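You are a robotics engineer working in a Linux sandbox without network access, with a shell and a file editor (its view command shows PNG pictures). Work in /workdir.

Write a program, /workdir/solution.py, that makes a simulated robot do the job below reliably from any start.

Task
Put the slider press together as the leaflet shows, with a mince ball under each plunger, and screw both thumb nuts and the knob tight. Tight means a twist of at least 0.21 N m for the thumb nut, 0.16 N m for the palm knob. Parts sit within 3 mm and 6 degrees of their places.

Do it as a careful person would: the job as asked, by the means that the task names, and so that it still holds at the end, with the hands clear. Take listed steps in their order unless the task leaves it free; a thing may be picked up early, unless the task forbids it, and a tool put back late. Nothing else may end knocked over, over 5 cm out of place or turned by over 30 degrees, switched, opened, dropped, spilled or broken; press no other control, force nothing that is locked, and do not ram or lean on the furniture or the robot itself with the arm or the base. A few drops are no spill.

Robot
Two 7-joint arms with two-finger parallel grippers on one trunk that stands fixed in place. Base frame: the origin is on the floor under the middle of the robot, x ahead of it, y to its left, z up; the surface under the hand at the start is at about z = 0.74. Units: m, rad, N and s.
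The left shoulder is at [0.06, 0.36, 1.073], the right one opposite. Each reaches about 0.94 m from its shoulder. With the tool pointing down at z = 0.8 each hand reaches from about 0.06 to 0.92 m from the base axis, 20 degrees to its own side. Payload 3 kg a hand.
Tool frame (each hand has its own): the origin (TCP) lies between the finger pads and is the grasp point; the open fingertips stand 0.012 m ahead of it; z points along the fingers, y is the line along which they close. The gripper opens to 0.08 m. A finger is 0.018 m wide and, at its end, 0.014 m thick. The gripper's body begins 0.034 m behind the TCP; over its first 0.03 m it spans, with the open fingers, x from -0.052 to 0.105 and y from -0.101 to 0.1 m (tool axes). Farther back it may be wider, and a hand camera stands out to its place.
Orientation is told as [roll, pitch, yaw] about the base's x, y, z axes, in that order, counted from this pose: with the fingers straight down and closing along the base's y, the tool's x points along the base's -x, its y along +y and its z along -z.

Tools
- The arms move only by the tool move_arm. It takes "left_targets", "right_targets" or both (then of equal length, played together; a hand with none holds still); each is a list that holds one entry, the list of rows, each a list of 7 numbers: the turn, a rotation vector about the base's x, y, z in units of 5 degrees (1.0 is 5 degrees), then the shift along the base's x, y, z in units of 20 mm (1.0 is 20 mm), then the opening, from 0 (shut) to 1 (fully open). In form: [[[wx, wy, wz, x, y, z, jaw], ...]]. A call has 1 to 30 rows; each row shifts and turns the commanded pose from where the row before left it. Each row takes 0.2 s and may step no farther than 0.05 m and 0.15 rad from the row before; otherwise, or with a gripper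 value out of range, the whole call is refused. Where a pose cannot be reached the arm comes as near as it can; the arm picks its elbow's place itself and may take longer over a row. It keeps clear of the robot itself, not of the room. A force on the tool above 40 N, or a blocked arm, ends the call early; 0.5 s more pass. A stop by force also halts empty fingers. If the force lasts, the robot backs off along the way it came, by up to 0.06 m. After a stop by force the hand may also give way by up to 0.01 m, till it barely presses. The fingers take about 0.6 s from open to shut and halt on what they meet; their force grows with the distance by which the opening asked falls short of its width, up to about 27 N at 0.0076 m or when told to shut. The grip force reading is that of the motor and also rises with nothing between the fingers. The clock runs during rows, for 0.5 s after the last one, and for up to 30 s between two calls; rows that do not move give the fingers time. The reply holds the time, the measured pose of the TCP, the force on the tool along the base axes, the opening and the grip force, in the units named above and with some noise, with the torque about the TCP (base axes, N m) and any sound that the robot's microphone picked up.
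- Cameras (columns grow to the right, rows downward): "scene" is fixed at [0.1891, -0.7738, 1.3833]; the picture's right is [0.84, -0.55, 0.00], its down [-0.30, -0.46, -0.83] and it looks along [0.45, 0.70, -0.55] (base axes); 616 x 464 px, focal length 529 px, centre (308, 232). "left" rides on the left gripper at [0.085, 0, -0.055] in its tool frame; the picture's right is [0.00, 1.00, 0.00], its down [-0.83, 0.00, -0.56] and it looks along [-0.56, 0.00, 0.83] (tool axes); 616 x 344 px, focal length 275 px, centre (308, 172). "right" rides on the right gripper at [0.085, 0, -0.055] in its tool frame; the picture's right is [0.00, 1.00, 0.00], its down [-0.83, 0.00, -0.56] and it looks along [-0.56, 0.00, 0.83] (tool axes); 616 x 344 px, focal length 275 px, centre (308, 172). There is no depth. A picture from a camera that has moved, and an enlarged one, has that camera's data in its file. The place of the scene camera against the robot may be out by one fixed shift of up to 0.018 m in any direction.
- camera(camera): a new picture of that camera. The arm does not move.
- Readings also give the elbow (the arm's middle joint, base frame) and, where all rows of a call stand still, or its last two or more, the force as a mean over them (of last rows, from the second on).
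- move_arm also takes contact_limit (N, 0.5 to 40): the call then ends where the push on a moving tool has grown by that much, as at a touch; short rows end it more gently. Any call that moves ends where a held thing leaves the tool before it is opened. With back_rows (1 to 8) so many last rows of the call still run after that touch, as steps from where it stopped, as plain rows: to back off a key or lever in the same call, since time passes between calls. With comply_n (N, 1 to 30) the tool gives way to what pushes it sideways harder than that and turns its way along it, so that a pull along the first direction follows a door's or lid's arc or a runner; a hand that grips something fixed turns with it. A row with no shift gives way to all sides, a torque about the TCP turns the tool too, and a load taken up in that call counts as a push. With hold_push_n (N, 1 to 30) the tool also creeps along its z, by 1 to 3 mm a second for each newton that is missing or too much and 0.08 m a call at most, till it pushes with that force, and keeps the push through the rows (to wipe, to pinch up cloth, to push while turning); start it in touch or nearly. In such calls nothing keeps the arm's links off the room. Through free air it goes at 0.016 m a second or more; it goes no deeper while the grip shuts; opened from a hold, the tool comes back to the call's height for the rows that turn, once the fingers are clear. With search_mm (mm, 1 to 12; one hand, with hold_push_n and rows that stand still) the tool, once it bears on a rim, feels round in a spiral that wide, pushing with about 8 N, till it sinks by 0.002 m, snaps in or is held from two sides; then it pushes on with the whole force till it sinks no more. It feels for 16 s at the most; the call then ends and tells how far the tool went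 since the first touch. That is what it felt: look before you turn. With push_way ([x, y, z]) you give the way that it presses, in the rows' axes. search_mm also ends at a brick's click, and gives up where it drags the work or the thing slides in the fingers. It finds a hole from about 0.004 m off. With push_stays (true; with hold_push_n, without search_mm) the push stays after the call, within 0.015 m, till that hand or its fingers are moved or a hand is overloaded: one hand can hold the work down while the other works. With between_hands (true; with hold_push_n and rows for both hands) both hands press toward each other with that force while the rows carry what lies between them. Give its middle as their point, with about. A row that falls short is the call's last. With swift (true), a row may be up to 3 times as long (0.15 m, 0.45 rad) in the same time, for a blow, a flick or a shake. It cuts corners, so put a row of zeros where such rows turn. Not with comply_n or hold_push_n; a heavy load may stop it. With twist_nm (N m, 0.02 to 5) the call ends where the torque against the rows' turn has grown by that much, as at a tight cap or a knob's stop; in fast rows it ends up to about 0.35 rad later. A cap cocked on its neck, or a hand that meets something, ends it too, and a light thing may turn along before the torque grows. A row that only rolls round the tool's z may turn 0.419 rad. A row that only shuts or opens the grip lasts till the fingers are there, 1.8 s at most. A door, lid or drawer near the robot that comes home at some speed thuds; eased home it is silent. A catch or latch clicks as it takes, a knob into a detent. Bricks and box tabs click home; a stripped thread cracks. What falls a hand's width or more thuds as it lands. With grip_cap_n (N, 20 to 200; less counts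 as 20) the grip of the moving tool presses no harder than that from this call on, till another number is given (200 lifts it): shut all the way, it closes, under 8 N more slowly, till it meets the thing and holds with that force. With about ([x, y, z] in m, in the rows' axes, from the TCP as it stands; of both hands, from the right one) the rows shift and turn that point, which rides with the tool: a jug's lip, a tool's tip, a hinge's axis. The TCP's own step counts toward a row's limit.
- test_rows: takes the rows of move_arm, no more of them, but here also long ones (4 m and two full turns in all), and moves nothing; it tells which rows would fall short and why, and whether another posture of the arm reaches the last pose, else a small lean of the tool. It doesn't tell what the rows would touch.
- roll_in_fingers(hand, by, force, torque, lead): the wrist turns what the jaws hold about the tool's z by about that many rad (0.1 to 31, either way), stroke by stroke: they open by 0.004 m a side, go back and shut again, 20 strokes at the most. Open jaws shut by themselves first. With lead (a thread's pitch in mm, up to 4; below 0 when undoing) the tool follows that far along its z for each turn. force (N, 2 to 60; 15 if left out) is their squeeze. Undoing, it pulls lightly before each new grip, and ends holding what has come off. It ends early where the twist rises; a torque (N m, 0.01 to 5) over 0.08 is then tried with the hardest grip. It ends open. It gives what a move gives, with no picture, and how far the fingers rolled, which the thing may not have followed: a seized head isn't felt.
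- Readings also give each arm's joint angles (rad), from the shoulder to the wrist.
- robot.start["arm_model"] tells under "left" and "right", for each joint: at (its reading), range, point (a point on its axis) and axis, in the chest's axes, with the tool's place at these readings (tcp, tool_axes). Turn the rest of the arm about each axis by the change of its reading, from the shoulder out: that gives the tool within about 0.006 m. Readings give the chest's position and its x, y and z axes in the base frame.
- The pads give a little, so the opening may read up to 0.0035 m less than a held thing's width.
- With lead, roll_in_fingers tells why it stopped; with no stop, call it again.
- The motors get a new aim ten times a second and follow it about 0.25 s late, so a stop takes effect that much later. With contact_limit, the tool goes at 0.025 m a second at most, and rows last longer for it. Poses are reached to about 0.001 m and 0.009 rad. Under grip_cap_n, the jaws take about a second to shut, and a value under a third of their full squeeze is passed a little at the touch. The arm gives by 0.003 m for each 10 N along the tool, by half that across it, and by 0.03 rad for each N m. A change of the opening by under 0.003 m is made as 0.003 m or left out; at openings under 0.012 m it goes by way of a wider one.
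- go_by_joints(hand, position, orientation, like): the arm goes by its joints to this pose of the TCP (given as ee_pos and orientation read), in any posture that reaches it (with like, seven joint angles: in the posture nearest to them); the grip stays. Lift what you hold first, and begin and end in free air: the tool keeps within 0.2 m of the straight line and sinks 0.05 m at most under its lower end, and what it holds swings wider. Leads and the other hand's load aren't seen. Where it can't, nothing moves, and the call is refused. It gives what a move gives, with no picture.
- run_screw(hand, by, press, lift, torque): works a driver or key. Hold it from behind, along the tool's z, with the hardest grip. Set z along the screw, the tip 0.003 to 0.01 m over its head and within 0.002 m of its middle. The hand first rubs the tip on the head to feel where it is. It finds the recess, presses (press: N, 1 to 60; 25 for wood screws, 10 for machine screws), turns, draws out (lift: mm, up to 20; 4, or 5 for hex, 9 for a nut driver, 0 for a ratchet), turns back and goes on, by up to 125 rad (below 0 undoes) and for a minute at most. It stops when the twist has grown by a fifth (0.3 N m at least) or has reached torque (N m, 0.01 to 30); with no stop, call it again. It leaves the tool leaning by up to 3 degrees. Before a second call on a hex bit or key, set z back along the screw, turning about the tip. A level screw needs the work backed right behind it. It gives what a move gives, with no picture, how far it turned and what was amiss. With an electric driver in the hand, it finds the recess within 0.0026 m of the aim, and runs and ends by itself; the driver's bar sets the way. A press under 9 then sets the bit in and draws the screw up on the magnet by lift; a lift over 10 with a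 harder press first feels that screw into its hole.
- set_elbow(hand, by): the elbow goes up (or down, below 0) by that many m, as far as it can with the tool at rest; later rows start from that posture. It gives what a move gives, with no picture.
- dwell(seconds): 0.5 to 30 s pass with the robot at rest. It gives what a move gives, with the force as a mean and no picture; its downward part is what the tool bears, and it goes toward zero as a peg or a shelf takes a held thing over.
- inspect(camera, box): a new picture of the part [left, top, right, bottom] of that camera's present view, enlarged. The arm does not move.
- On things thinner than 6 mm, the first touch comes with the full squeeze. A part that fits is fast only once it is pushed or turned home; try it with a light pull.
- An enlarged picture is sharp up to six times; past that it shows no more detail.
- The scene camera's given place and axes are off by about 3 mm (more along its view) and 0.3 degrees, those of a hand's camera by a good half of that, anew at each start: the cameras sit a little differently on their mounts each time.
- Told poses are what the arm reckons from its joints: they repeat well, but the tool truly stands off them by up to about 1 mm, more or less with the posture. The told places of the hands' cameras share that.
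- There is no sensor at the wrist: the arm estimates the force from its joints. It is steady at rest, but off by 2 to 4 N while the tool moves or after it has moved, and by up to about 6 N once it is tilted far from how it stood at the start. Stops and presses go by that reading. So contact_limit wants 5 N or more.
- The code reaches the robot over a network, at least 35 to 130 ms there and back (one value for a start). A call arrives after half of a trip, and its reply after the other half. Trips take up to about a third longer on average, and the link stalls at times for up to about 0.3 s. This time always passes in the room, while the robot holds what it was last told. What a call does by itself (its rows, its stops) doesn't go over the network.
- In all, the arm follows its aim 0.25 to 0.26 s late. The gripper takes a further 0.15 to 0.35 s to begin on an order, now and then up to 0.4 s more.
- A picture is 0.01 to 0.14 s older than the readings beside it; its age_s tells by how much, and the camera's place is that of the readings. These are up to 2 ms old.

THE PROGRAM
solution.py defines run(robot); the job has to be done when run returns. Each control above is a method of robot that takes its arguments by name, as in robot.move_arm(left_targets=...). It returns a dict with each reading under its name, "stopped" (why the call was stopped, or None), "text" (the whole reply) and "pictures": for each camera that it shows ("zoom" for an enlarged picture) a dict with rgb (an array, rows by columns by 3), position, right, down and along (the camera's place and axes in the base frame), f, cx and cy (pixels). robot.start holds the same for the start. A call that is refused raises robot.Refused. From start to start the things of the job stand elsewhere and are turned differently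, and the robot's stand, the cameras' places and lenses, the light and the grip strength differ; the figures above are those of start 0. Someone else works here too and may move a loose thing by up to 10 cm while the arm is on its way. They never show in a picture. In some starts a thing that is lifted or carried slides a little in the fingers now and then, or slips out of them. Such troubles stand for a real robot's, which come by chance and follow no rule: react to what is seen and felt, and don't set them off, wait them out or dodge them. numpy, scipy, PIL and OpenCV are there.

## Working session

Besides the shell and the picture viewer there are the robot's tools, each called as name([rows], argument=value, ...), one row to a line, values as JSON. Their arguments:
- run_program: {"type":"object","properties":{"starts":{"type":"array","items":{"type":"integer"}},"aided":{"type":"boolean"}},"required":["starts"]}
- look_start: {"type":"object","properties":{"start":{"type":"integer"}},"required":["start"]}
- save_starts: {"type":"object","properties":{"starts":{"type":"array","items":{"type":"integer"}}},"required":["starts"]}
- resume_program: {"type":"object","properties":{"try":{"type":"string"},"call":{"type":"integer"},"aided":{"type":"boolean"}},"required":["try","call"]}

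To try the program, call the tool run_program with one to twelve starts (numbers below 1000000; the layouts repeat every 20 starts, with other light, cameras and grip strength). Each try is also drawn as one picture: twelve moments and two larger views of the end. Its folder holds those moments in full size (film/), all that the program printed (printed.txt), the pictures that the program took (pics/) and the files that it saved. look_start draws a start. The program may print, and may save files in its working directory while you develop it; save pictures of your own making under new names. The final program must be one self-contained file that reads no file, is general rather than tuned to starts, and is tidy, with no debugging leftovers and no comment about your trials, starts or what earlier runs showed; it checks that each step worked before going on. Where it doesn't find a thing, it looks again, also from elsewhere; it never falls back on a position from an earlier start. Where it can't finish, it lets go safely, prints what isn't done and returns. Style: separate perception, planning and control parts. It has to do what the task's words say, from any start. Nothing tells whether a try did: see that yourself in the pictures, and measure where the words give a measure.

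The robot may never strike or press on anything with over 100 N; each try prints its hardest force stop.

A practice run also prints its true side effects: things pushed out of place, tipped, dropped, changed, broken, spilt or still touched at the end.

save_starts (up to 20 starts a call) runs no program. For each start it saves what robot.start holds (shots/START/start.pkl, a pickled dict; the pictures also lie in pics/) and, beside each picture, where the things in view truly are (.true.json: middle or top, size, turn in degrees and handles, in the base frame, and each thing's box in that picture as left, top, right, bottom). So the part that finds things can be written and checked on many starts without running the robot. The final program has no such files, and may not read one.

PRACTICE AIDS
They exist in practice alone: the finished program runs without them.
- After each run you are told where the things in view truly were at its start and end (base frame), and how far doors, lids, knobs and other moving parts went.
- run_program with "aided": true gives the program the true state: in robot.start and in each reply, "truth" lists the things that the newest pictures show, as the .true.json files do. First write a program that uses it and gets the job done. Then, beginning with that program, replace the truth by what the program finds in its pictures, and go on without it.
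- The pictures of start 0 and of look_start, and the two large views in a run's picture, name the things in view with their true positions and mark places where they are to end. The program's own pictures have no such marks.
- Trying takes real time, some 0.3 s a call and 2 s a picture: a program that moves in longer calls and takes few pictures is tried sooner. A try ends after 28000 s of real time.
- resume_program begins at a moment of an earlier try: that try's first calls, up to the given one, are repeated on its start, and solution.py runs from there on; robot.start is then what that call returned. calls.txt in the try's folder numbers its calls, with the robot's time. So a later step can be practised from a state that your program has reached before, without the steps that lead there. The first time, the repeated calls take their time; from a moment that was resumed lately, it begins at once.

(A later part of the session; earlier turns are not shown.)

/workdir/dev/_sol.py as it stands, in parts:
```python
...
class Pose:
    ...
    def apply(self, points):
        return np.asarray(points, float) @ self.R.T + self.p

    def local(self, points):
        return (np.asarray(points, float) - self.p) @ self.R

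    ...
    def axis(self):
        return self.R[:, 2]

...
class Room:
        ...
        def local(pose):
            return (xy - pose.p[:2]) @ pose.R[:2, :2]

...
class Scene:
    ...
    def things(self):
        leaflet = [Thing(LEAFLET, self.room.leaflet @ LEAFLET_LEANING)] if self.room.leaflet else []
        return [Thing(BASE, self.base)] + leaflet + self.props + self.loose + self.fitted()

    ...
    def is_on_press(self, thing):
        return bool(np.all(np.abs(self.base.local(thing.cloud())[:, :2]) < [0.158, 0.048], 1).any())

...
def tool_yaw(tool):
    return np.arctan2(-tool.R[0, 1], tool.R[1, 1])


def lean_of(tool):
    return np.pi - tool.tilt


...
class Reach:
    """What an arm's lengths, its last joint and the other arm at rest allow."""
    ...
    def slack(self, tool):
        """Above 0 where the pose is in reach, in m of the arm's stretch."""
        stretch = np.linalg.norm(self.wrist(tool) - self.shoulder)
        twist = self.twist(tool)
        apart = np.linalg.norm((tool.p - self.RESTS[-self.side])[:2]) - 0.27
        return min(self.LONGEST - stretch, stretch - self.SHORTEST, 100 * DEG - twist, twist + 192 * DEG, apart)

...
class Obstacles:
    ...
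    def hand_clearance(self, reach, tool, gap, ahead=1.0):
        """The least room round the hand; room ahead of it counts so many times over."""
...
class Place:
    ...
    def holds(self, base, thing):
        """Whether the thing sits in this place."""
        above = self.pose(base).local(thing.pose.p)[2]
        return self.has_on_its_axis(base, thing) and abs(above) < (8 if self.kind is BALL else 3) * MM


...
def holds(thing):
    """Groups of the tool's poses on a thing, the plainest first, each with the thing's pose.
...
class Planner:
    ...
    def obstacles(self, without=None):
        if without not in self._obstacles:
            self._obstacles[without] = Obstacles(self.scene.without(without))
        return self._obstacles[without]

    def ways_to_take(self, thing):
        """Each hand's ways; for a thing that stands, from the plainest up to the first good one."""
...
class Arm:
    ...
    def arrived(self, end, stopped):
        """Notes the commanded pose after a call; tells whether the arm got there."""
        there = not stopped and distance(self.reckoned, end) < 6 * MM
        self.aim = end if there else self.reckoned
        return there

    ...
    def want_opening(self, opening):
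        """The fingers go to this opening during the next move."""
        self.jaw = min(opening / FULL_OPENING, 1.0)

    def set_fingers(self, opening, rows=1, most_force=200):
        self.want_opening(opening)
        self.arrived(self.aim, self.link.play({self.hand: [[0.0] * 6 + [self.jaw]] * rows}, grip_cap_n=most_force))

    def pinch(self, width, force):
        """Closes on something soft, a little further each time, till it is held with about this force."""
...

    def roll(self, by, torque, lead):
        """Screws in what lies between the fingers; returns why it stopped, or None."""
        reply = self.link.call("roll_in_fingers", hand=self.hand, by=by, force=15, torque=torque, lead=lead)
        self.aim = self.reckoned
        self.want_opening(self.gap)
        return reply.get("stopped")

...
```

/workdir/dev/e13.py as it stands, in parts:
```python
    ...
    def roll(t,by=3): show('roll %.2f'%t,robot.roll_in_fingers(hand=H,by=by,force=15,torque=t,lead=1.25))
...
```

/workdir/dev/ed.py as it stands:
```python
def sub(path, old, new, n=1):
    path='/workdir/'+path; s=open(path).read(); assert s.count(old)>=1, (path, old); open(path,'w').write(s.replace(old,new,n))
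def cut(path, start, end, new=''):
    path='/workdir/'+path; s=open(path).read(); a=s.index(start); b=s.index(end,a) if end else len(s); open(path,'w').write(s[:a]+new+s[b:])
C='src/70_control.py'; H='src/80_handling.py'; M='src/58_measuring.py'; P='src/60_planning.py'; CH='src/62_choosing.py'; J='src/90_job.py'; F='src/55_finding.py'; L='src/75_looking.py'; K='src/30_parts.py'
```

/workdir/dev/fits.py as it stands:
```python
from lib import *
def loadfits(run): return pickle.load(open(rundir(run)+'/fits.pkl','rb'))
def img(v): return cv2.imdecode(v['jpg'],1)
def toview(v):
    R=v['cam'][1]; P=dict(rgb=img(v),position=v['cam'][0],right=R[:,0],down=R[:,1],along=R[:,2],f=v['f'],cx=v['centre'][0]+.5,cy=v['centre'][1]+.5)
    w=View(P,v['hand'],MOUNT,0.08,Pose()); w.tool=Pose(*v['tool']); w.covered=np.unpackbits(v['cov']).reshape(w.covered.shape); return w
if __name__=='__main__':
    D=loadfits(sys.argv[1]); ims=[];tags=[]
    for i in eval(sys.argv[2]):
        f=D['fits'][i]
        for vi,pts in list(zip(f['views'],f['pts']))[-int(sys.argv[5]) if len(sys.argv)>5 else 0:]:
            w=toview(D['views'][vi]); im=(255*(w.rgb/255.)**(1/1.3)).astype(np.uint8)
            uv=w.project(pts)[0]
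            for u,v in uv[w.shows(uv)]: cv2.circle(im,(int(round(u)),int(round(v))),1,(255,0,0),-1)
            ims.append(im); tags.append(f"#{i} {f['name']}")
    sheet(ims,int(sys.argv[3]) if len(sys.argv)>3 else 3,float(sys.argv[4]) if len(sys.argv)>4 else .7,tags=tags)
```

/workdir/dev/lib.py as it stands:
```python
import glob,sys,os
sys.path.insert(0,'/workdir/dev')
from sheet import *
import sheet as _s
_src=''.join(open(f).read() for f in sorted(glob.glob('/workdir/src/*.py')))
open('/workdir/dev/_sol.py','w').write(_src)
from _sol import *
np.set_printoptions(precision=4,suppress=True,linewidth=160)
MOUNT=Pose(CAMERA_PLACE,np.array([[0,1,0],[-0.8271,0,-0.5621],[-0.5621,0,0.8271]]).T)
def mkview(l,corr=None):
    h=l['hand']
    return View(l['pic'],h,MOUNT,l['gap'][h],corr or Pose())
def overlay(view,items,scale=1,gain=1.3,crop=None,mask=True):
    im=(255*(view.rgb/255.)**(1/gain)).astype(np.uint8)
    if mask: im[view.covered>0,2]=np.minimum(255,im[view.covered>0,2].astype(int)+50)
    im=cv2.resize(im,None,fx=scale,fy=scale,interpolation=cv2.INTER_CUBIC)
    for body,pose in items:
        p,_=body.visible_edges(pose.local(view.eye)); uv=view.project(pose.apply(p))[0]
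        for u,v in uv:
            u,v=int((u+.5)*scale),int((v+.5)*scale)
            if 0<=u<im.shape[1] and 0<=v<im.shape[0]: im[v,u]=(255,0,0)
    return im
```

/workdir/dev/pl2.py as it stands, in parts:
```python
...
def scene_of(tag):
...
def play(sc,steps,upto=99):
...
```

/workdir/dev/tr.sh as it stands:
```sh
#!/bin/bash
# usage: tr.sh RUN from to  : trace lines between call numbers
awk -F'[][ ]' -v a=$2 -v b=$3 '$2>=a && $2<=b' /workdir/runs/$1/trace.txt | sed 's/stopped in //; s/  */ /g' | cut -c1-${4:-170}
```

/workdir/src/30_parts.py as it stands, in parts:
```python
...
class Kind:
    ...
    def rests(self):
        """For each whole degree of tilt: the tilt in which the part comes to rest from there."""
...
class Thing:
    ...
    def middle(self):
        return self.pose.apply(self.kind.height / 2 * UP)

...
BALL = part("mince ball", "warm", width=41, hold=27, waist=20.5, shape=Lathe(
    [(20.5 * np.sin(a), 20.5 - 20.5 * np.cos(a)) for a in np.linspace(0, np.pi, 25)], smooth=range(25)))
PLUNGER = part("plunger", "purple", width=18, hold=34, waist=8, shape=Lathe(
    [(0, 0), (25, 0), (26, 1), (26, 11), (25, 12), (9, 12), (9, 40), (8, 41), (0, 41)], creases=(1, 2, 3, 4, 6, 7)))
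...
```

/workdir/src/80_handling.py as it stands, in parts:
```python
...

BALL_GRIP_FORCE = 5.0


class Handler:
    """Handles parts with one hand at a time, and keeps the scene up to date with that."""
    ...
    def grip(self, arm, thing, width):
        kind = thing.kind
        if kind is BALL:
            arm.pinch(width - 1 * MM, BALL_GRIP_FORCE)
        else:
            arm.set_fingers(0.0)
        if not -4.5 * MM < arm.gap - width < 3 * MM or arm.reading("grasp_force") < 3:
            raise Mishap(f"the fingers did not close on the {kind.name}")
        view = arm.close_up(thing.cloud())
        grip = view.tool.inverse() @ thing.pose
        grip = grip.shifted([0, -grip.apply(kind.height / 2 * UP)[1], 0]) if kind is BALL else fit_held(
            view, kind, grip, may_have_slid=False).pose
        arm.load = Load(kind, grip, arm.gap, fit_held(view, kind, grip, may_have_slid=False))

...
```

```bash
cd /workdir/dev && python3 - <<'E'
from ed import *
cut(C,"    def set_fingers(self, opening, rows=1","    def roll(self",'''    def set_fingers(self, opening, rows=1, **options):
        self.want_opening(opening)
        self.arrived(self.aim, self.link.play({self.hand: [[0.0] * 6 + [self.jaw]] * rows}, **options))

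    def shut_fingers(self, gently=False):
        """Grips with the full force, or with the least that the gripper keeps to."""
        self.set_fingers(0.0, rows=4 if gently else 1, grip_cap_n=20 if gently else 200)

''')
sub(H,'''        if kind is BALL:
            arm.pinch(width - 1 * MM, BALL_GRIP_FORCE)
        else:
            arm.set_fingers(0.0)
        if not -4.5 * MM < arm.gap - width < 3 * MM or''','''        arm.shut_fingers(gently=kind is BALL)
        if not (-8 if kind is BALL else -4.5) * MM < arm.gap - width < 3 * MM or''')
sub(H,'''BALL_GRIP_FORCE = 5.0


''','')
sub(H,'''            arm.set_fingers(0.0)
            if abs(along)''','''            arm.shut_fingers()
            if abs(along)''')
E
grep -n "set_fingers\|pinch" ../src/*.py; sed -n 1,8p ../src/80_handling.py; grep -n "opening_to_leave" ../src/*.py
cat > t.py <<'E'
from pl2 import *
sc,steps=scene_of('26:12:10')
print(sc.base.p,[ (t.kind.name,t.pose.p.round(3),round(t.pose.tilt/DEG)) for t in sc.loose if t.kind is PLUNGER],len(sc.done))
P=Planner(sc,[Reach(h) for h in HANDS]); t=[t for t in sc.loose if t.kind is PLUNGER][0]
print(t.pose.axis, sc.is_on_press(t), sc.base.local(t.pose.p), sc.base.local(t.pose.apply(PLUNGER.height*UP)))
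for w in P.ways_to_take(t): print(w.reach.hand, round(lean_of(w.grasp)/DEG), w.merit, w.releases)
for pose,tools in holds(t):
    for tool in tools: print(round(lean_of(tool)/DEG),round(tool_yaw(tool)/DEG),[ (round(r.slack(tool),3), round(P.obstacles(t).hand_clearance(r,tool,.024,4),4)) for r in P.reaches])
print([(o.kind.name,o.middle.round(3)) for o in sc.things() if np.linalg.norm(o.middle-t.middle)<.2])
E
python3 t.py; sed -n '/^PLUNGER/,/^SPRING/p' ../src/30_parts.py
```

```text
../src/70_control.py:167:    def set_fingers(self, opening, rows=1, **options):
../src/70_control.py:173:        self.set_fingers(0.0, rows=4 if gently else 1, grip_cap_n=20 if gently else 200)
../src/80_handling.py:131:        arm.set_fingers(opening_to_leave(load.gap))
../src/80_handling.py:211:            arm.set_fingers(opening)
../src/80_handling.py:258:            arm.set_fingers(opening_to_leave(kind.width))
../src/90_job.py:27:                arm.set_fingers(opening_to_leave(arm.gap))


# ======================================================================================
# Control: taking a part, putting it down and fitting it
# ======================================================================================

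class Handler:
    """Handles parts with one hand at a time, and keeps the scene up to date with that."""
../src/62_choosing.py:61:def opening_to_leave(width):
../src/62_choosing.py:102:    kind, corners, best = load.kind, hand_corners(opening_to_leave(load.gap)), {}
../src/62_choosing.py:181:        return best_stance(reach, self.obstacles(without), tools_holding(load, pose), opening_to_leave(load.gap))
../src/62_choosing.py:234:        tool, merit = best_stance(reach, self.obstacles(without), tools, opening_to_leave(load.gap))
../src/80_handling.py:131:        arm.set_fingers(opening_to_leave(load.gap))
../src/80_handling.py:258:            arm.set_fingers(opening_to_leave(kind.width))
../src/90_job.py:27:                arm.set_fingers(opening_to_leave(arm.gap))
[ 0.5657 -0.0563  0.74  ] [('plunger', array([0.474, 0.288, 0.74 ]), 0), ('plunger', array([0.392, 0.185, 0.739]), 0), ('plunger', array([0.527, 0.109, 0.74 ]), 0)] 9
[0. 0. 1.] False [-0.3449 -0.0891 -0.    ] [-0.3449 -0.0891  0.041 ]
left 0 0.011 {0: 0}
0 -180 [(np.float64(0.14), 0.0715), (np.float64(-0.163), 0.0715)]
0 -172 [(np.float64(0.14), 0.0712), (np.float64(-0.163), 0.0712)]
0 -165 [(np.float64(0.14), 0.0714), (np.float64(-0.163), 0.0714)]
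0 -158 [(np.float64(0.14), 0.0722), (np.float64(-0.163), 0.0722)]
0 -150 [(np.float64(0.14), 0.0724), (np.float64(-0.163), 0.0724)]
0 -142 [(np.float64(0.14), 0.0716), (np.float64(-0.163), 0.0716)]
0 -135 [(np.float64(0.14), 0.0712), (np.float64(-0.163), 0.0712)]
0 -128 [(np.float64(0.14), 0.0714), (np.float64(-0.163), 0.0714)]
0 -120 [(np.float64(0.14), 0.0721), (np.float64(-0.163), 0.0721)]
0 -112 [(np.float64(0.14), 0.0735), (np.float64(-0.163), 0.0735)]
0 -105 [(np.float64(0.14), 0.0753), (np.float64(-0.163), 0.0753)]
0 -98 [(np.float64(0.14), 0.0776), (np.float64(-0.228), 0.0776)]
0 -90 [(np.float64(0.14), 0.0802), (np.float64(-0.359), 0.0802)]
0 -82 [(np.float64(0.14), 0.0831), (np.float64(-0.49), 0.0831)]
0 -75 [(np.float64(0.14), 0.0859), (np.float64(-0.566), 0.0859)]
0 -68 [(np.float64(0.14), 0.0876), (np.float64(-0.435), 0.0876)]
0 -60 [(np.float64(0.14), 0.088), (np.float64(-0.304), 0.088)]
0 -52 [(np.float64(0.14), 0.0864), (np.float64(-0.173), 0.0864)]
0 -45 [(np.float64(0.14), 0.0838), (np.float64(-0.163), 0.0838)]
0 -38 [(np.float64(0.14), 0.0809), (np.float64(-0.163), 0.0809)]
0 -30 [(np.float64(0.14), 0.0782), (np.float64(-0.163), 0.0782)]
0 -22 [(np.float64(0.14), 0.0758), (np.float64(-0.163), 0.0758)]
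0 -15 [(np.float64(0.14), 0.0739), (np.float64(-0.163), 0.0739)]
0 -7 [(np.float64(0.14), 0.0724), (np.float64(-0.163), 0.0724)]
0 0 [(np.float64(0.14), 0.0715), (np.float64(-0.163), 0.0715)]
0 7 [(np.float64(0.14), 0.0712), (np.float64(-0.163), 0.0712)]
0 15 [(np.float64(0.14), 0.0714), (np.float64(-0.163), 0.0714)]
0 22 [(np.float64(0.14), 0.0722), (np.float64(-0.163), 0.0722)]
0 30 [(np.float64(0.14), 0.0724), (np.float64(-0.163), 0.0724)]
0 38 [(np.float64(0.14), 0.0716), (np.float64(-0.163), 0.0716)]
0 45 [(np.float64(0.14), 0.0712), (np.float64(-0.163), 0.0712)]
0 52 [(np.float64(0.14), 0.0714), (np.float64(-0.163), 0.0714)]
0 60 [(np.float64(0.14), 0.0721), (np.float64(-0.163), 0.0721)]
0 68 [(np.float64(0.14), 0.0735), (np.float64(-0.163), 0.0735)]
0 75 [(np.float64(0.14), 0.0753), (np.float64(-0.163), 0.0753)]
0 82 [(np.float64(0.133), 0.0776), (np.float64(-0.163), 0.0776)]
0 90 [(np.float64(0.002), 0.0802), (np.float64(-0.163), 0.0802)]
0 98 [(np.float64(-0.129), 0.0831), (np.float64(-0.163), 0.0831)]
0 105 [(np.float64(-0.26), 0.0859), (np.float64(-0.163), 0.0859)]
0 112 [(np.float64(-0.39), 0.0876), (np.float64(-0.163), 0.0876)]
0 120 [(np.float64(-0.521), 0.088), (np.float64(-0.163), 0.088)]
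0 128 [(np.float64(-0.535), 0.0864), (np.float64(-0.163), 0.0864)]
0 135 [(np.float64(-0.404), 0.0838), (np.float64(-0.163), 0.0838)]
0 142 [(np.float64(-0.273), 0.0809), (np.float64(-0.163), 0.0809)]
0 150 [(np.float64(-0.142), 0.0782), (np.float64(-0.163), 0.0782)]
0 158 [(np.float64(-0.011), 0.0758), (np.float64(-0.163), 0.0758)]
0 165 [(np.float64(0.12), 0.0739), (np.float64(-0.163), 0.0739)]
0 172 [(np.float64(0.14), 0.0724), (np.float64(-0.163), 0.0724)]
15 -180 [(np.float64(0.191), 0.0648), (np.float64(-0.163), 0.0648)]
15 -172 [(np.float64(0.19), 0.064), (np.float64(-0.163), 0.064)]
15 -165 [(np.float64(0.188), 0.0655), (np.float64(-0.163), 0.0655)]
15 -158 [(np.float64(0.185), 0.0695), (np.float64(-0.163), 0.0695)]
15 -150 [(np.float64(0.181), 0.0752), (np.float64(-0.163), 0.0752)]
15 -142 [(np.float64(0.176), 0.0812), (np.float64(-0.163), 0.0812)]
15 -135 [(np.float64(0.172), np.float64(0.0845)), (np.float64(-0.163), np.float64(0.0845))]
15 -128 [(np.float64(0.166), np.float64(0.0845)), (np.float64(-0.163), np.float64(0.0845))]
15 -120 [(np.float64(0.16), np.float64(0.0845)), (np.float64(-0.163), np.float64(0.0845))]
15 -112 [(np.float64(0.154), np.float64(0.0845)), (np.float64(-0.163), np.float64(0.0845))]
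15 -105 [(np.float64(0.148), np.float64(0.0845)), (np.float64(-0.163), np.float64(0.0845))]
15 -98 [(np.float64(0.142), np.float64(0.0845)), (np.float64(-0.228), np.float64(0.0845))]
15 -90 [(np.float64(0.136), np.float64(0.0845)), (np.float64(-0.359), np.float64(0.0845))]
15 -82 [(np.float64(0.13), np.float64(0.0845)), (np.float64(-0.49), np.float64(0.0845))]
15 -75 [(np.float64(0.124), np.float64(0.0845)), (np.float64(-0.566), np.float64(0.0845))]
15 -68 [(np.float64(0.119), np.float64(0.0845)), (np.float64(-0.435), np.float64(0.0845))]
15 -60 [(np.float64(0.115), np.float64(0.0845)), (np.float64(-0.304), np.float64(0.0845))]
15 -52 [(np.float64(0.111), np.float64(0.0845)), (np.float64(-0.173), np.float64(0.0845))]
15 -45 [(np.float64(0.107), np.float64(0.0845)), (np.float64(-0.163), np.float64(0.0845))]
15 -38 [(np.float64(0.105), np.float64(0.0845)), (np.float64(-0.163), np.float64(0.0845))]
15 -30 [(np.float64(0.103), 0.0842), (np.float64(-0.163), 0.0842)]
15 -22 [(np.float64(0.101), 0.0743), (np.float64(-0.163), 0.0743)]
15 -15 [(np.float64(0.1), 0.0614), (np.float64(-0.163), 0.0614)]
15 -7 [(np.float64(0.1), 0.0555), (np.float64(-0.163), 0.0555)]
15 0 [(np.float64(0.101), 0.0551), (np.float64(-0.163), 0.0551)]
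15 7 [(np.float64(0.102), 0.0575), (np.float64(-0.163), 0.0575)]
15 15 [(np.float64(0.104), 0.064), (np.float64(-0.163), 0.064)]
15 22 [(np.float64(0.106), 0.0489), (np.float64(-0.163), 0.0489)]
15 30 [(np.float64(0.109), 0.0343), (np.float64(-0.163), 0.0343)]
15 38 [(np.float64(0.113), 0.0258), (np.float64(-0.163), 0.0258)]
15 45 [(np.float64(0.118), 0.0252), (np.float64(-0.163), 0.0252)]
15 52 [(np.float64(0.123), 0.0252), (np.float64(-0.163), 0.0252)]
15 60 [(np.float64(0.128), 0.0252), (np.float64(-0.163), 0.0252)]
15 68 [(np.float64(0.134), 0.0269), (np.float64(-0.163), 0.0269)]
15 75 [(np.float64(0.14), 0.0375), (np.float64(-0.163), 0.0375)]
15 82 [(np.float64(0.133), 0.0532), (np.float64(-0.163), 0.0532)]
15 90 [(np.float64(0.002), 0.0622), (np.float64(-0.163), 0.0622)]
15 98 [(np.float64(-0.129), 0.0564), (np.float64(-0.163), 0.0564)]
15 105 [(np.float64(-0.26), 0.0551), (np.float64(-0.163), 0.0551)]
15 112 [(np.float64(-0.39), 0.0562), (np.float64(-0.163), 0.0562)]
15 120 [(np.float64(-0.521), 0.064), (np.float64(-0.163), 0.064)]
15 128 [(np.float64(-0.535), 0.0783), (np.float64(-0.163), 0.0783)]
15 135 [(np.float64(-0.404), 0.0706), (np.float64(-0.163), 0.0706)]
15 142 [(np.float64(-0.273), 0.0759), (np.float64(-0.163), 0.0759)]
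15 150 [(np.float64(-0.142), 0.0729), (np.float64(-0.163), 0.0729)]
15 158 [(np.float64(-0.011), 0.0703), (np.float64(-0.163), 0.0703)]
15 165 [(np.float64(0.12), 0.068), (np.float64(-0.163), 0.068)]
15 172 [(np.float64(0.192), 0.0662), (np.float64(-0.163), 0.0662)]
15 -180 [(np.float64(0.101), 0.0551), (np.float64(-0.163), 0.0551)]
15 -172 [(np.float64(0.102), 0.0575), (np.float64(-0.163), 0.0575)]
15 -165 [(np.float64(0.104), 0.064), (np.float64(-0.163), 0.064)]
15 -158 [(np.float64(0.106), 0.0713), (np.float64(-0.163), 0.0713)]
15 -150 [(np.float64(0.109), 0.0708), (np.float64(-0.163), 0.0708)]
15 -142 [(np.float64(0.113), 0.0662), (np.float64(-0.163), 0.0662)]
15 -135 [(np.float64(0.118), 0.0641), (np.float64(-0.163), 0.0641)]
15 -128 [(np.float64(0.123), 0.0645), (np.float64(-0.163), 0.0645)]
15 -120 [(np.float64(0.128), 0.0658), (np.float64(-0.163), 0.0658)]
15 -112 [(np.float64(0.134), 0.0675), (np.float64(-0.163), 0.0675)]
15 -105 [(np.float64(0.14), 0.0697), (np.float64(-0.163), 0.0697)]
15 -98 [(np.float64(0.146), 0.0695), (np.float64(-0.228), 0.0695)]
15 -90 [(np.float64(0.152), 0.0622), (np.float64(-0.359), 0.0622)]
15 -82 [(np.float64(0.158), 0.0564), (np.float64(-0.49), 0.0564)]
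15 -75 [(np.float64(0.164), 0.0551), (np.float64(-0.566), 0.0551)]
15 -68 [(np.float64(0.17), 0.0562), (np.float64(-0.435), 0.0562)]
15 -60 [(np.float64(0.175), 0.064), (np.float64(-0.304), 0.064)]
15 -52 [(np.float64(0.179), 0.0783), (np.float64(-0.173), 0.0783)]
15 -45 [(np.float64(0.183), 0.079), (np.float64(-0.163), 0.079)]
15 -38 [(np.float64(0.187), 0.0759), (np.float64(-0.163), 0.0759)]
15 -30 [(np.float64(0.189), 0.0729), (np.float64(-0.163), 0.0729)]
15 -22 [(np.float64(0.191), 0.0703), (np.float64(-0.163), 0.0703)]
15 -15 [(np.float64(0.192), 0.068), (np.float64(-0.163), 0.068)]
15 -7 [(np.float64(0.192), 0.0662), (np.float64(-0.163), 0.0662)]
15 0 [(np.float64(0.191), 0.0648), (np.float64(-0.163), 0.0648)]
15 7 [(np.float64(0.19), 0.064), (np.float64(-0.163), 0.064)]
15 15 [(np.float64(0.188), 0.0655), (np.float64(-0.163), 0.0655)]
15 22 [(np.float64(0.185), 0.0695), (np.float64(-0.163), 0.0695)]
15 30 [(np.float64(0.181), 0.0752), (np.float64(-0.163), 0.0752)]
15 38 [(np.float64(0.176), 0.0812), (np.float64(-0.163), 0.0812)]
15 45 [(np.float64(0.172), np.float64(0.0845)), (np.float64(-0.163), np.float64(0.0845))]
15 52 [(np.float64(0.166), np.float64(0.0845)), (np.float64(-0.163), np.float64(0.0845))]
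15 60 [(np.float64(0.16), np.float64(0.0845)), (np.float64(-0.163), np.float64(0.0845))]
15 68 [(np.float64(0.154), np.float64(0.0845)), (np.float64(-0.163), np.float64(0.0845))]
15 75 [(np.float64(0.148), np.float64(0.0845)), (np.float64(-0.163), np.float64(0.0845))]
15 82 [(np.float64(0.133), np.float64(0.0845)), (np.float64(-0.163), np.float64(0.0845))]
15 90 [(np.float64(0.002), np.float64(0.0845)), (np.float64(-0.163), np.float64(0.0845))]
15 98 [(np.float64(-0.129), np.float64(0.0845)), (np.float64(-0.163), np.float64(0.0845))]
15 105 [(np.float64(-0.26), np.float64(0.0845)), (np.float64(-0.163), np.float64(0.0845))]
15 112 [(np.float64(-0.39), np.float64(0.0845)), (np.float64(-0.163), np.float64(0.0845))]
15 120 [(np.float64(-0.521), np.float64(0.0845)), (np.float64(-0.163), np.float64(0.0845))]
15 128 [(np.float64(-0.535), np.float64(0.0845)), (np.float64(-0.163), np.float64(0.0845))]
15 135 [(np.float64(-0.404), np.float64(0.0845)), (np.float64(-0.163), np.float64(0.0845))]
15 142 [(np.float64(-0.273), np.float64(0.0845)), (np.float64(-0.163), np.float64(0.0845))]
15 150 [(np.float64(-0.142), 0.0842), (np.float64(-0.163), 0.0842)]
15 158 [(np.float64(-0.011), 0.0743), (np.float64(-0.163), 0.0743)]
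15 165 [(np.float64(0.1), 0.0614), (np.float64(-0.163), 0.0614)]
15 172 [(np.float64(0.1), 0.0555), (np.float64(-0.163), 0.0555)]
30 -180 [(np.float64(0.249), 0.0568), (np.float64(-0.163), 0.0568)]
30 -172 [(np.float64(0.246), 0.065), (np.float64(-0.163), 0.065)]
30 -165 [(np.float64(0.242), 0.0644), (np.float64(-0.163), 0.0644)]
30 -158 [(np.float64(0.236), 0.0659), (np.float64(-0.163), 0.0659)]
30 -150 [(np.float64(0.229), 0.0725), (np.float64(-0.163), 0.0725)]
30 -142 [(np.float64(0.22), np.float64(0.0739)), (np.float64(-0.163), np.float64(0.0739))]
30 -135 [(np.float64(0.211), np.float64(0.0739)), (np.float64(-0.163), np.float64(0.0739))]
30 -128 [(np.float64(0.2), np.float64(0.0739)), (np.float64(-0.163), np.float64(0.0739))]
30 -120 [(np.float64(0.189), np.float64(0.0739)), (np.float64(-0.163), np.float64(0.0739))]
30 -112 [(np.float64(0.177), np.float64(0.0739)), (np.float64(-0.163), np.float64(0.0739))]
30 -105 [(np.float64(0.165), np.float64(0.0739)), (np.float64(-0.163), np.float64(0.0739))]
30 -98 [(np.float64(0.153), np.float64(0.0739)), (np.float64(-0.228), np.float64(0.0739))]
30 -90 [(np.float64(0.141), np.float64(0.0739)), (np.float64(-0.359), np.float64(0.0739))]
30 -82 [(np.float64(0.129), np.float64(0.0739)), (np.float64(-0.49), np.float64(0.0739))]
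30 -75 [(np.float64(0.119), np.float64(0.0739)), (np.float64(-0.566), np.float64(0.0739))]
30 -68 [(np.float64(0.109), np.float64(0.0739)), (np.float64(-0.435), np.float64(0.0739))]
30 -60 [(np.float64(0.101), np.float64(0.0739)), (np.float64(-0.304), np.float64(0.0739))]
30 -52 [(np.float64(0.095), np.float64(0.0739)), (np.float64(-0.173), np.float64(0.0739))]
30 -45 [(np.float64(0.09), np.float64(0.0739)), (np.float64(-0.163), np.float64(0.0739))]
30 -38 [(np.float64(0.086), np.float64(0.0739)), (np.float64(-0.163), np.float64(0.0739))]
30 -30 [(np.float64(0.084), 0.0718), (np.float64(-0.163), 0.0718)]
30 -22 [(np.float64(0.083), 0.0405), (np.float64(-0.163), 0.0405)]
30 -15 [(np.float64(0.083), 0.0215), (np.float64(-0.163), 0.0215)]
30 -7 [(np.float64(0.083), 0.021), (np.float64(-0.163), 0.021)]
30 0 [(np.float64(0.083), 0.0305), (np.float64(-0.163), 0.0305)]
30 7 [(np.float64(0.084), 0.0416), (np.float64(-0.163), 0.0416)]
30 15 [(np.float64(0.085), 0.0416), (np.float64(-0.163), 0.0416)]
30 22 [(np.float64(0.088), 0.0235), (np.float64(-0.163), 0.0235)]
30 30 [(np.float64(0.093), 0.0132), (np.float64(-0.163), 0.0132)]
30 38 [(np.float64(0.099), -0.0006), (np.float64(-0.163), -0.0006)]
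30 45 [(np.float64(0.106), -0.0082), (np.float64(-0.163), -0.0082)]
30 52 [(np.float64(0.115), -0.008), (np.float64(-0.163), -0.008)]
30 60 [(np.float64(0.125), -0.0083), (np.float64(-0.163), -0.0083)]
30 68 [(np.float64(0.137), 0.0035), (np.float64(-0.163), 0.0035)]
30 75 [(np.float64(0.148), 0.0143), (np.float64(-0.163), 0.0143)]
30 82 [(np.float64(0.133), 0.0283), (np.float64(-0.163), 0.0283)]
30 90 [(np.float64(0.002), 0.0319), (np.float64(-0.163), 0.0319)]
30 98 [(np.float64(-0.129), 0.0186), (np.float64(-0.163), 0.0186)]
30 105 [(np.float64(-0.26), 0.0099), (np.float64(-0.163), 0.0099)]
30 112 [(np.float64(-0.39), 0.0094), (np.float64(-0.163), 0.0094)]
30 120 [(np.float64(-0.521), 0.0094), (np.float64(-0.163), 0.0094)]
30 128 [(np.float64(-0.535), 0.0094), (np.float64(-0.163), 0.0094)]
30 135 [(np.float64(-0.404), 0.0094), (np.float64(-0.163), 0.0094)]
30 142 [(np.float64(-0.273), 0.0095), (np.float64(-0.163), 0.0095)]
30 150 [(np.float64(-0.142), 0.01), (np.float64(-0.163), 0.01)]
30 158 [(np.float64(-0.011), 0.0144), (np.float64(-0.163), 0.0144)]
30 165 [(np.float64(0.12), 0.0263), (np.float64(-0.163), 0.0263)]
30 172 [(np.float64(0.251), 0.041), (np.float64(-0.163), 0.041)]
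30 -180 [(np.float64(0.083), 0.0305), (np.float64(-0.163), 0.0305)]
30 -172 [(np.float64(0.084), 0.0416), (np.float64(-0.163), 0.0416)]
30 -165 [(np.float64(0.085), 0.0515), (np.float64(-0.163), 0.0515)]
30 -158 [(np.float64(0.088), 0.0568), (np.float64(-0.163), 0.0568)]
30 -150 [(np.float64(0.093), 0.0527), (np.float64(-0.163), 0.0527)]
30 -142 [(np.float64(0.099), 0.0513), (np.float64(-0.163), 0.0513)]
30 -135 [(np.float64(0.106), 0.052), (np.float64(-0.163), 0.052)]
30 -128 [(np.float64(0.115), 0.053), (np.float64(-0.163), 0.053)]
30 -120 [(np.float64(0.125), 0.0517), (np.float64(-0.163), 0.0517)]
30 -112 [(np.float64(0.137), 0.0513), (np.float64(-0.163), 0.0513)]
30 -105 [(np.float64(0.148), 0.0534), (np.float64(-0.163), 0.0534)]
30 -98 [(np.float64(0.161), 0.0576), (np.float64(-0.228), 0.0576)]
30 -90 [(np.float64(0.173), 0.0493), (np.float64(-0.359), 0.0493)]
30 -82 [(np.float64(0.185), 0.0391), (np.float64(-0.49), 0.0391)]
30 -75 [(np.float64(0.196), 0.0279), (np.float64(-0.566), 0.0279)]
30 -68 [(np.float64(0.207), 0.0195), (np.float64(-0.435), 0.0195)]
30 -60 [(np.float64(0.217), 0.0244), (np.float64(-0.304), 0.0244)]
30 -52 [(np.float64(0.226), 0.0478), (np.float64(-0.173), 0.0478)]
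30 -45 [(np.float64(0.234), 0.0622), (np.float64(-0.163), np.float64(0.0519))]
30 -38 [(np.float64(0.24), 0.0622), (np.float64(-0.163), np.float64(0.0531))]
30 -30 [(np.float64(0.245), 0.0631), (np.float64(-0.163), np.float64(0.0573))]
30 -22 [(np.float64(0.248), 0.0632), (np.float64(-0.163), 0.0632)]
30 -15 [(np.float64(0.25), 0.063), (np.float64(-0.163), 0.063)]
30 -7 [(np.float64(0.251), 0.0616), (np.float64(-0.163), 0.0616)]
30 0 [(np.float64(0.249), 0.0651), (np.float64(-0.163), 0.0651)]
30 7 [(np.float64(0.246), 0.065), (np.float64(-0.163), 0.065)]
30 15 [(np.float64(0.242), 0.0644), (np.float64(-0.163), 0.0644)]
30 22 [(np.float64(0.236), 0.0659), (np.float64(-0.163), 0.0659)]
30 30 [(np.float64(0.229), 0.0725), (np.float64(-0.163), 0.0725)]
30 38 [(np.float64(0.22), 0.0805), (np.float64(-0.163), 0.0805)]
30 45 [(np.float64(0.211), np.float64(0.0844)), (np.float64(-0.163), np.float64(0.0844))]
30 52 [(np.float64(0.2), np.float64(0.0844)), (np.float64(-0.163), np.float64(0.0844))]
30 60 [(np.float64(0.189), np.float64(0.0844)), (np.float64(-0.163), np.float64(0.0844))]
30 68 [(np.float64(0.177), np.float64(0.0844)), (np.float64(-0.163), np.float64(0.0844))]
30 75 [(np.float64(0.165), np.float64(0.0844)), (np.float64(-0.163), np.float64(0.0844))]
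30 82 [(np.float64(0.133), np.float64(0.0844)), (np.float64(-0.163), np.float64(0.0844))]
30 90 [(np.float64(0.002), np.float64(0.0844)), (np.float64(-0.163), np.float64(0.0844))]
30 98 [(np.float64(-0.129), np.float64(0.0844)), (np.float64(-0.163), np.float64(0.0844))]
30 105 [(np.float64(-0.26), np.float64(0.0844)), (np.float64(-0.163), np.float64(0.0844))]
30 112 [(np.float64(-0.39), np.float64(0.0844)), (np.float64(-0.163), np.float64(0.0844))]
30 120 [(np.float64(-0.521), np.float64(0.0844)), (np.float64(-0.163), np.float64(0.0844))]
30 128 [(np.float64(-0.535), np.float64(0.0844)), (np.float64(-0.163), np.float64(0.0844))]
30 135 [(np.float64(-0.404), np.float64(0.0844)), (np.float64(-0.163), np.float64(0.0844))]
30 142 [(np.float64(-0.273), np.float64(0.0844)), (np.float64(-0.163), np.float64(0.0844))]
30 150 [(np.float64(-0.142), 0.0718), (np.float64(-0.163), 0.0718)]
30 158 [(np.float64(-0.011), 0.0405), (np.float64(-0.163), 0.0405)]
30 165 [(np.float64(0.083), 0.0215), (np.float64(-0.163), 0.0215)]
30 172 [(np.float64(0.083), 0.021), (np.float64(-0.163), 0.021)]
45 -180 [(np.float64(0.089), 0.0189), (np.float64(-0.163), 0.0189)]
45 -172 [(np.float64(0.084), 0.0279), (np.float64(-0.163), 0.0279)]
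45 -165 [(np.float64(0.082), 0.0359), (np.float64(-0.163), 0.0359)]
45 -158 [(np.float64(0.083), 0.0425), (np.float64(-0.163), 0.0425)]
45 -150 [(np.float64(0.087), 0.0379), (np.float64(-0.163), 0.0379)]
45 -142 [(np.float64(0.094), 0.0362), (np.float64(-0.163), 0.0362)]
45 -135 [(np.float64(0.105), 0.0384), (np.float64(-0.163), 0.0384)]
45 -128 [(np.float64(0.118), 0.0355), (np.float64(-0.163), 0.0355)]
45 -120 [(np.float64(0.132), 0.0352), (np.float64(-0.163), 0.0352)]
45 -112 [(np.float64(0.149), 0.0352), (np.float64(-0.163), 0.0352)]
45 -105 [(np.float64(0.166), 0.0352), (np.float64(-0.163), 0.0352)]
45 -98 [(np.float64(0.183), 0.0351), (np.float64(-0.228), 0.0351)]
45 -90 [(np.float64(0.2), 0.0337), (np.float64(-0.359), 0.0337)]
45 -82 [(np.float64(0.217), np.float64(0.0257)), (np.float64(-0.49), np.float64(0.0257))]
45 -75 [(np.float64(0.234), np.float64(0.0158)), (np.float64(-0.566), np.float64(0.0158))]
45 -68 [(np.float64(0.249), 0.0106), (np.float64(-0.435), 0.0106)]
45 -60 [(np.float64(0.245), 0.0117), (np.float64(-0.304), 0.0117)]
45 -52 [(np.float64(0.233), np.float64(0.0227)), (np.float64(-0.173), np.float64(0.0143))]
45 -45 [(np.float64(0.222), 0.0267), (np.float64(-0.163), np.float64(0.0076))]
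45 -38 [(np.float64(0.213), 0.0304), (np.float64(-0.163), np.float64(0.008))]
45 -30 [(np.float64(0.206), 0.0354), (np.float64(-0.163), np.float64(0.0156))]
45 -22 [(np.float64(0.201), 0.0352), (np.float64(-0.163), np.float64(0.0285))]
45 -15 [(np.float64(0.199), 0.0352), (np.float64(-0.163), 0.0352)]
45 -7 [(np.float64(0.198), 0.0351), (np.float64(-0.163), 0.0351)]
45 0 [(np.float64(0.2), 0.0351), (np.float64(-0.163), 0.0351)]
45 7 [(np.float64(0.204), 0.0352), (np.float64(-0.163), 0.0352)]
45 15 [(np.float64(0.21), 0.036), (np.float64(-0.163), 0.036)]
45 22 [(np.float64(0.219), 0.0383), (np.float64(-0.163), 0.0383)]
45 30 [(np.float64(0.229), 0.0456), (np.float64(-0.163), 0.0456)]
45 38 [(np.float64(0.24), 0.0616), (np.float64(-0.163), 0.0616)]
45 45 [(np.float64(0.254), np.float64(0.0879)), (np.float64(-0.163), np.float64(0.0879))]
45 52 [(np.float64(0.239), np.float64(0.0879)), (np.float64(-0.163), np.float64(0.0879))]
45 60 [(np.float64(0.223), np.float64(0.0879)), (np.float64(-0.163), np.float64(0.0879))]
45 68 [(np.float64(0.207), np.float64(0.0879)), (np.float64(-0.163), np.float64(0.0879))]
45 75 [(np.float64(0.189), np.float64(0.0879)), (np.float64(-0.163), np.float64(0.0879))]
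45 82 [(np.float64(0.133), np.float64(0.0879)), (np.float64(-0.163), np.float64(0.0879))]
45 90 [(np.float64(0.002), np.float64(0.0879)), (np.float64(-0.163), np.float64(0.0879))]
45 98 [(np.float64(-0.129), np.float64(0.0879)), (np.float64(-0.163), np.float64(0.0879))]
45 105 [(np.float64(-0.26), np.float64(0.0879)), (np.float64(-0.163), np.float64(0.0879))]
45 112 [(np.float64(-0.39), np.float64(0.0879)), (np.float64(-0.163), np.float64(0.0879))]
45 120 [(np.float64(-0.521), np.float64(0.0879)), (np.float64(-0.163), np.float64(0.0879))]
45 128 [(np.float64(-0.535), np.float64(0.0879)), (np.float64(-0.163), np.float64(0.0879))]
45 135 [(np.float64(-0.404), np.float64(0.0879)), (np.float64(-0.163), np.float64(0.0879))]
45 142 [(np.float64(-0.273), 0.0819), (np.float64(-0.163), 0.0819)]
45 150 [(np.float64(-0.142), 0.056), (np.float64(-0.163), 0.056)]
45 158 [(np.float64(-0.011), 0.0205), (np.float64(-0.163), 0.0205)]
45 165 [(np.float64(0.091), 0.0107), (np.float64(-0.163), 0.0107)]
45 172 [(np.float64(0.092), 0.0116), (np.float64(-0.163), 0.0116)]
[('plunger', array([0.474, 0.288, 0.76 ])), ('plunger', array([0.392, 0.185, 0.76 ])), ('plunger', array([0.527, 0.109, 0.76 ]))]
PLUNGER = part("plunger", "purple", width=18, hold=34, waist=8, shape=Lathe(
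    [(0, 0), (25, 0), (26, 1), (26, 11), (25, 12), (9, 12), (9, 40), (8, 41), (0, 41)], creases=(1, 2, 3, 4, 6, 7)))
SPRING = part("spring", "steel", width=24, hold=99, waist=86, reversible=True, shape=Coil(
```

```bash
cd /workdir/dev && cat > t.py <<'E'
from pl2 import *
sc,steps=scene_of('26:12:12')
P=Planner(sc,[Reach(h) for h in HANDS]); t=[t for t in sc.loose if t.kind is PLUNGER][0]
print(len(sc.done),t.pose.axis.round(2), sc.is_on_press(t), sc.base.local(t.pose.p).round(3), sc.base.local(t.pose.apply(PLUNGER.height*UP)).round(3))
for w in P.ways_to_take(t): print(w.reach.hand, round(lean_of(w.grasp)/DEG), w.merit, w.releases)
for pose,tools in holds(t):
    for tool in tools[:2]: print(round(lean_of(tool)/DEG),round(tool_yaw(tool)/DEG),'%.3f %.4f %.4f'%(P.reaches[0].slack(tool), P.obstacles(t).hand_clearance(P.reaches[0],tool,.058,4), P.obstacles(t).hand_clearance(P.reaches[0],tool,.024,4)))
print([(o.kind.name,sc.base.local(o.middle).round(3)) for o in sc.things() if np.linalg.norm(o.middle-t.middle)<.15])
print(PLUNGER.girth, ''.join('%d '%r for r in PLUNGER.rests[::5]))
E
python3 t.py | head -30; sed -n '/^class Kind/,/^def part/p' ../src/30_parts.py | head -70
```

```text
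11 [-0.18 -0.98  0.04] True [-0.181 -0.041  0.026] [-0.141 -0.048  0.028]
0 -100 0.241 -0.0062 -0.0062
0 80 -0.131 -0.0062 -0.0062
20 -100 0.241 -0.0310 -0.0310
35 -100 0.213 -0.0309 -0.0309
45 -100 0.192 -0.0317 -0.0317
50 -100 0.181 -0.0310 -0.0310
55 -100 0.170 -0.0309 -0.0309
60 -100 0.158 -0.0309 -0.0309
20 80 -0.133 -0.0310 -0.0310
25 80 -0.133 -0.0310 -0.0310
30 80 -0.133 -0.0309 -0.0309
35 80 -0.134 -0.0309 -0.0309
[('thumb nut', array([-0.113, -0.173,  0.01 ])), ('plunger', array([-0.161, -0.045,  0.027])), ('lifter disc', array([-0.08 ,  0.   ,  0.024])), ('mould ring', array([-0.08 ,  0.   ,  0.051])), ('mince ball', array([-0.08,  0.  ,  0.05])), ('plunger', array([-0.08 ,  0.   ,  0.091]))]
0.052000000000000005 0 0 0 0 0 0 0 0 0 0 0 0 0 0 90 90 90 90 90 120 120 120 120 120 120 120 120 120 120 120 120 120 120 120 180 180 180 
class Kind:
    """A kind of part, and the material that it shows.

    While it stands, the fingers take it where it is width wide, the TCP hold above its foot.
    Otherwise they take it where it is widest, waist above its foot.
    """
    name: str
    body: Body
    height: float
    colour: str
    width: float = 0.0
    hold: float = 0.0
    waist: float = 0.0
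    round: bool = False
    reversible: bool = False

    @cached_property
    def girth(self):
        return 2 * self.body.cloud[:, 0].max()

    @cached_property
    def rests(self):
        """For each whole degree of tilt: the tilt in which the part comes to rest from there."""
        heights = self.body.members[0][0].mass_heights()
        tilts = np.arange(181)
        for _ in range(180):
            near = np.clip(tilts[:, None] + [0, -1, 1], 0, 180)
            tilts = near[np.arange(181), heights[near].argmin(1)]
        return tilts

    def laid(self, xy, tilt, yaw, floor):
        """The pose in which the part touches the floor, its middle over the spot."""
        pose = Pose([*xy, 0], turn(yaw * UP) @ turn([0, tilt, 0])) @ Pose(-self.height / 2 * UP)
        return pose.raised(floor - min(pose.apply(self.body.cloud)[:, 2].min(), pose.p[2]))

    def reversed(self, pose):
        return pose @ Pose(self.height * UP, turn([np.pi, 0, 0]))


@dataclass(eq=False)
class Thing:
    kind: Kind
    pose: Pose

    @property
    def middle(self):
        return self.pose.apply(self.kind.height / 2 * UP)

    @property
    def stands(self):
        return self.pose.tilt < 20 * DEG or not self.kind.round

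    def cloud(self):
        return self.pose.apply(self.kind.body.cloud)


def part(name, colour, shape, width, hold, waist, reversible=False):
```

View /workdir/runs/026_start12/film.png

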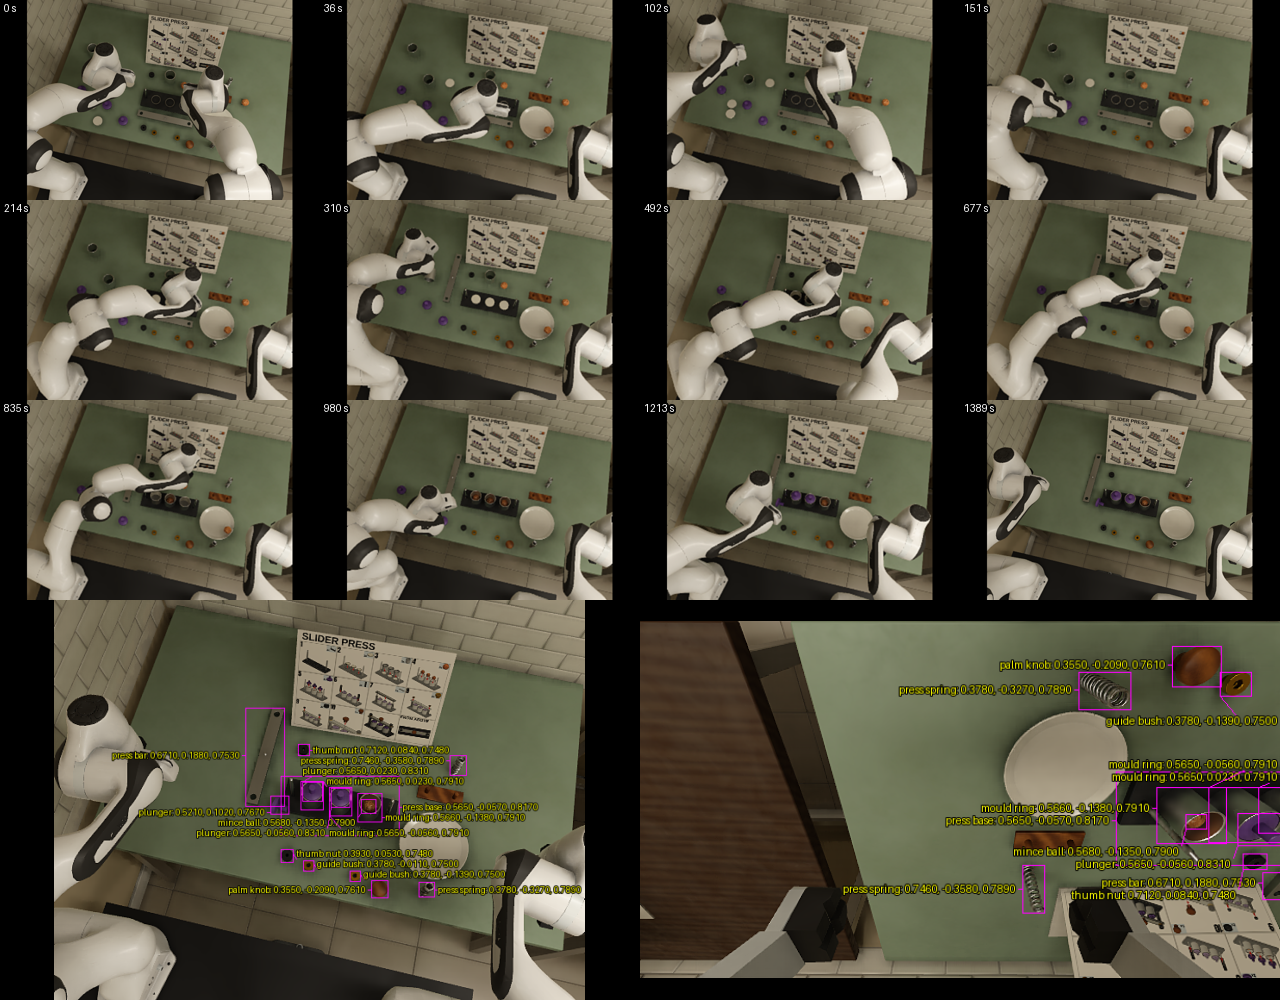

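```bash
cd /workdir && dev/tr.sh 026_start13 761 873 150 | grep -v "fit#\|go_b" | head -40; dev/tr.sh 026_start13 901 913 150 | head; cat dev/fits.py | head -50
```

```text
[761 1082] best sup0.68 n932 tilt178
[761 1082] STUDIED (array([488.1, -51.3, 749.5]), 178, '')
[761 1082] TAKE nut right [ 498.5 -227.6 740. ] yaw15 lean0 tilt0
[766 1095] move r [ 500.8 -228.2 16.7] F [-0.6 2.2 -0.3] Tz0.18 gap45.6 gf0 
[766 1095] feel short-0.2 drift [ 0.1 -0.6 -22.1]
[769 1097] lineup 2 [ 0.4 -0.3 0. ] [-0.3 0.1 -0.1] yaw15
[770 1099] move r [ 499. -228.4 17.3] F [-0.6 2.2 -0.6] Tz0.09 gap30.6 gf33 
[772 1100] move r [ 500.8 -229.7 37.3] F [-1. 2.9 -0.5] Tz-0.04 gap30.6 gf33 
[772 1100] INSERT nut -0.135
[782 1109] lineup 4 [-0. 0.1 2.9] [-0.1 0.1 -0.2] yaw18
[783 1110] move r [ 634.6 -194.4 171.9] F [ 0. 0.7 -1. ] Tz-0.04 gap30.6 gf33 row 3 (right hand): TOUCH
[783 1110] feel short9.1 drift [ 0.3 0. -4.8]
[785 1116] twist short1.1
[786 1118] move r [ 632.5 -195.5 163.3] F [-1.1 1.3 1.3] Tz-0.01 gap39.3 gf0 
[791 1122] lineup 5 [-0.1 -0.1 -0.5] [-0.1 0.1 0.1] yaw18
[792 1189] roll r [ 632.7 -194. 159.4] F [-1.4 -0.3 -0.4] Tz0.05 gap47.7 gf0 fingers rolled: 17.977 strokes: 7
[793 1253] roll r [ 631.8 -195.3 156.9] F [-0.3 0.1 -2.2] Tz0.04 gap47.7 gf0 fingers rolled: 15.708 strokes: 6
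[794 1290] roll r [ 632. -195.2 156.1] F [-0.8 1.5 1.1] Tz-0.07 gap47.7 gf0 the twist at the wrist rose to the torque asked for fingers rolled: 4.259 
[797 1295] move r [ 632.1 -195.3 155.8] F [-0.6 2. 1.8] Tz0.17 gap30.6 gf33 
[830 1344] PROBE thumb nut 0.0:0.04 -0.1:0.35 -0.2:0.47 -0.7:0.51 -1.3:0.39 -1.8:0.35 -2.3:0.51 -2.1:0.20 -1.4:-0.15 -0.3:-0.09 0.7:-0.08 1.5:0.01 2.7
[831 1345] move r [ 632. -195.4 155.6] F [-0.1 1.5 1.1] Tz0.00 gap43.5 gf0 
[833 1346] SEATED nut 
[833 1346] TAKE nut left [487.8 -51.3 758. ] yaw-105 lean50 tilt178
[839 1367] move l [486.4 -51.6 15.6] F [1.3 4.6 0.3] Tz-0.29 gap46.8 gf0 
[839 1367] feel short0.0 drift [ -0.2 -0.2 -21.9]
[842 1369] lineup 2 [-0.2 2.2 -0.3] [ 0.1 0.1 -0. ] yaw-105
[843 1371] move l [487. -52.9 14.7] F [2.9 5.5 3.9] Tz-0.15 gap30.3 gf34 
[845 1373] move l [486.6 -50.1 33.5] F [ 2.1 4.4 -0.3] Tz-0.25 gap30.3 gf32 
[845 1373] PUTDOWN nut (array([490., -50.]), np.int64(90))
[846 1374] SWING 1
[853 1388] move l [485.6 -55.9 20.4] F [0.5 3.6 0.2] Tz-0.23 gap30.3 gf33 
[853 1388] feel short0.4 drift [ -0.1 0.2 -15.5]
[854 1389] move l [485.6 -55.8 20.4] F [0.4 3.6 0.3] Tz-0.24 gap38.4 gf0 
[855 1391] STUDY nut [490. -50. 756.2]
[856 1392] SWING 3
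[867 1410] SWING 2
[872 1417] STUDIED None
[872 1417] MISHAP the thumb nut did not stay where it was put
[873 1423] SWING 5
[901 1454] SURVEY base [643.2 -60.3 738.9] 85.3 missing {} [] guesses [('nut', [462, -71, 748]), ('nut', [418, -276, 756]), ('nut', [670, 108, 756])]
[901 1454] STUDY nut [461.6 -71.2 748.5]
[908 1470] SWING 2
[909 1472] go_b r [477.4 -61.3 110.8] F [-0.7 0.5 -1. ] Tz-0.04 gap79.5 gf0 
[910 1473] go_b r [477.8 -61.4 110.8] F [-0.5 1.9 -0.9] Tz0.11 gap79.5 gf0 
[913 1479] best sup0.67 n821 tilt3
[913 1479] STUDIED None
[913 1479] STUDY nut [ 418. -276. 756.2]
from lib import *
def loadfits(run): return pickle.load(open(rundir(run)+'/fits.pkl','rb'))
def img(v): return cv2.imdecode(v['jpg'],1)
def toview(v):
    R=v['cam'][1]; P=dict(rgb=img(v),position=v['cam'][0],right=R[:,0],down=R[:,1],along=R[:,2],f=v['f'],cx=v['centre'][0]+.5,cy=v['centre'][1]+.5)
    w=View(P,v['hand'],MOUNT,0.08,Pose()); w.tool=Pose(*v['tool']); w.covered=np.unpackbits(v['cov']).reshape(w.covered.shape); return w
if __name__=='__main__':
    D=loadfits(sys.argv[1]); ims=[];tags=[]
    for i in eval(sys.argv[2]):
        f=D['fits'][i]
        for vi,pts in list(zip(f['views'],f['pts']))[-int(sys.argv[5]) if len(sys.argv)>5 else 0:]:
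            w=toview(D['views'][vi]); im=(255*(w.rgb/255.)**(1/1.3)).astype(np.uint8)
            uv=w.project(pts)[0]
            for u,v in uv[w.shows(uv)]: cv2.circle(im,(int(round(u)),int(round(v))),1,(255,0,0),-1)
            ims.append(im); tags.append(f"#{i} {f['name']}")
    sheet(ims,int(sys.argv[3]) if len(sys.argv)>3 else 3,float(sys.argv[4]) if len(sys.argv)>4 else .7,tags=tags)
```

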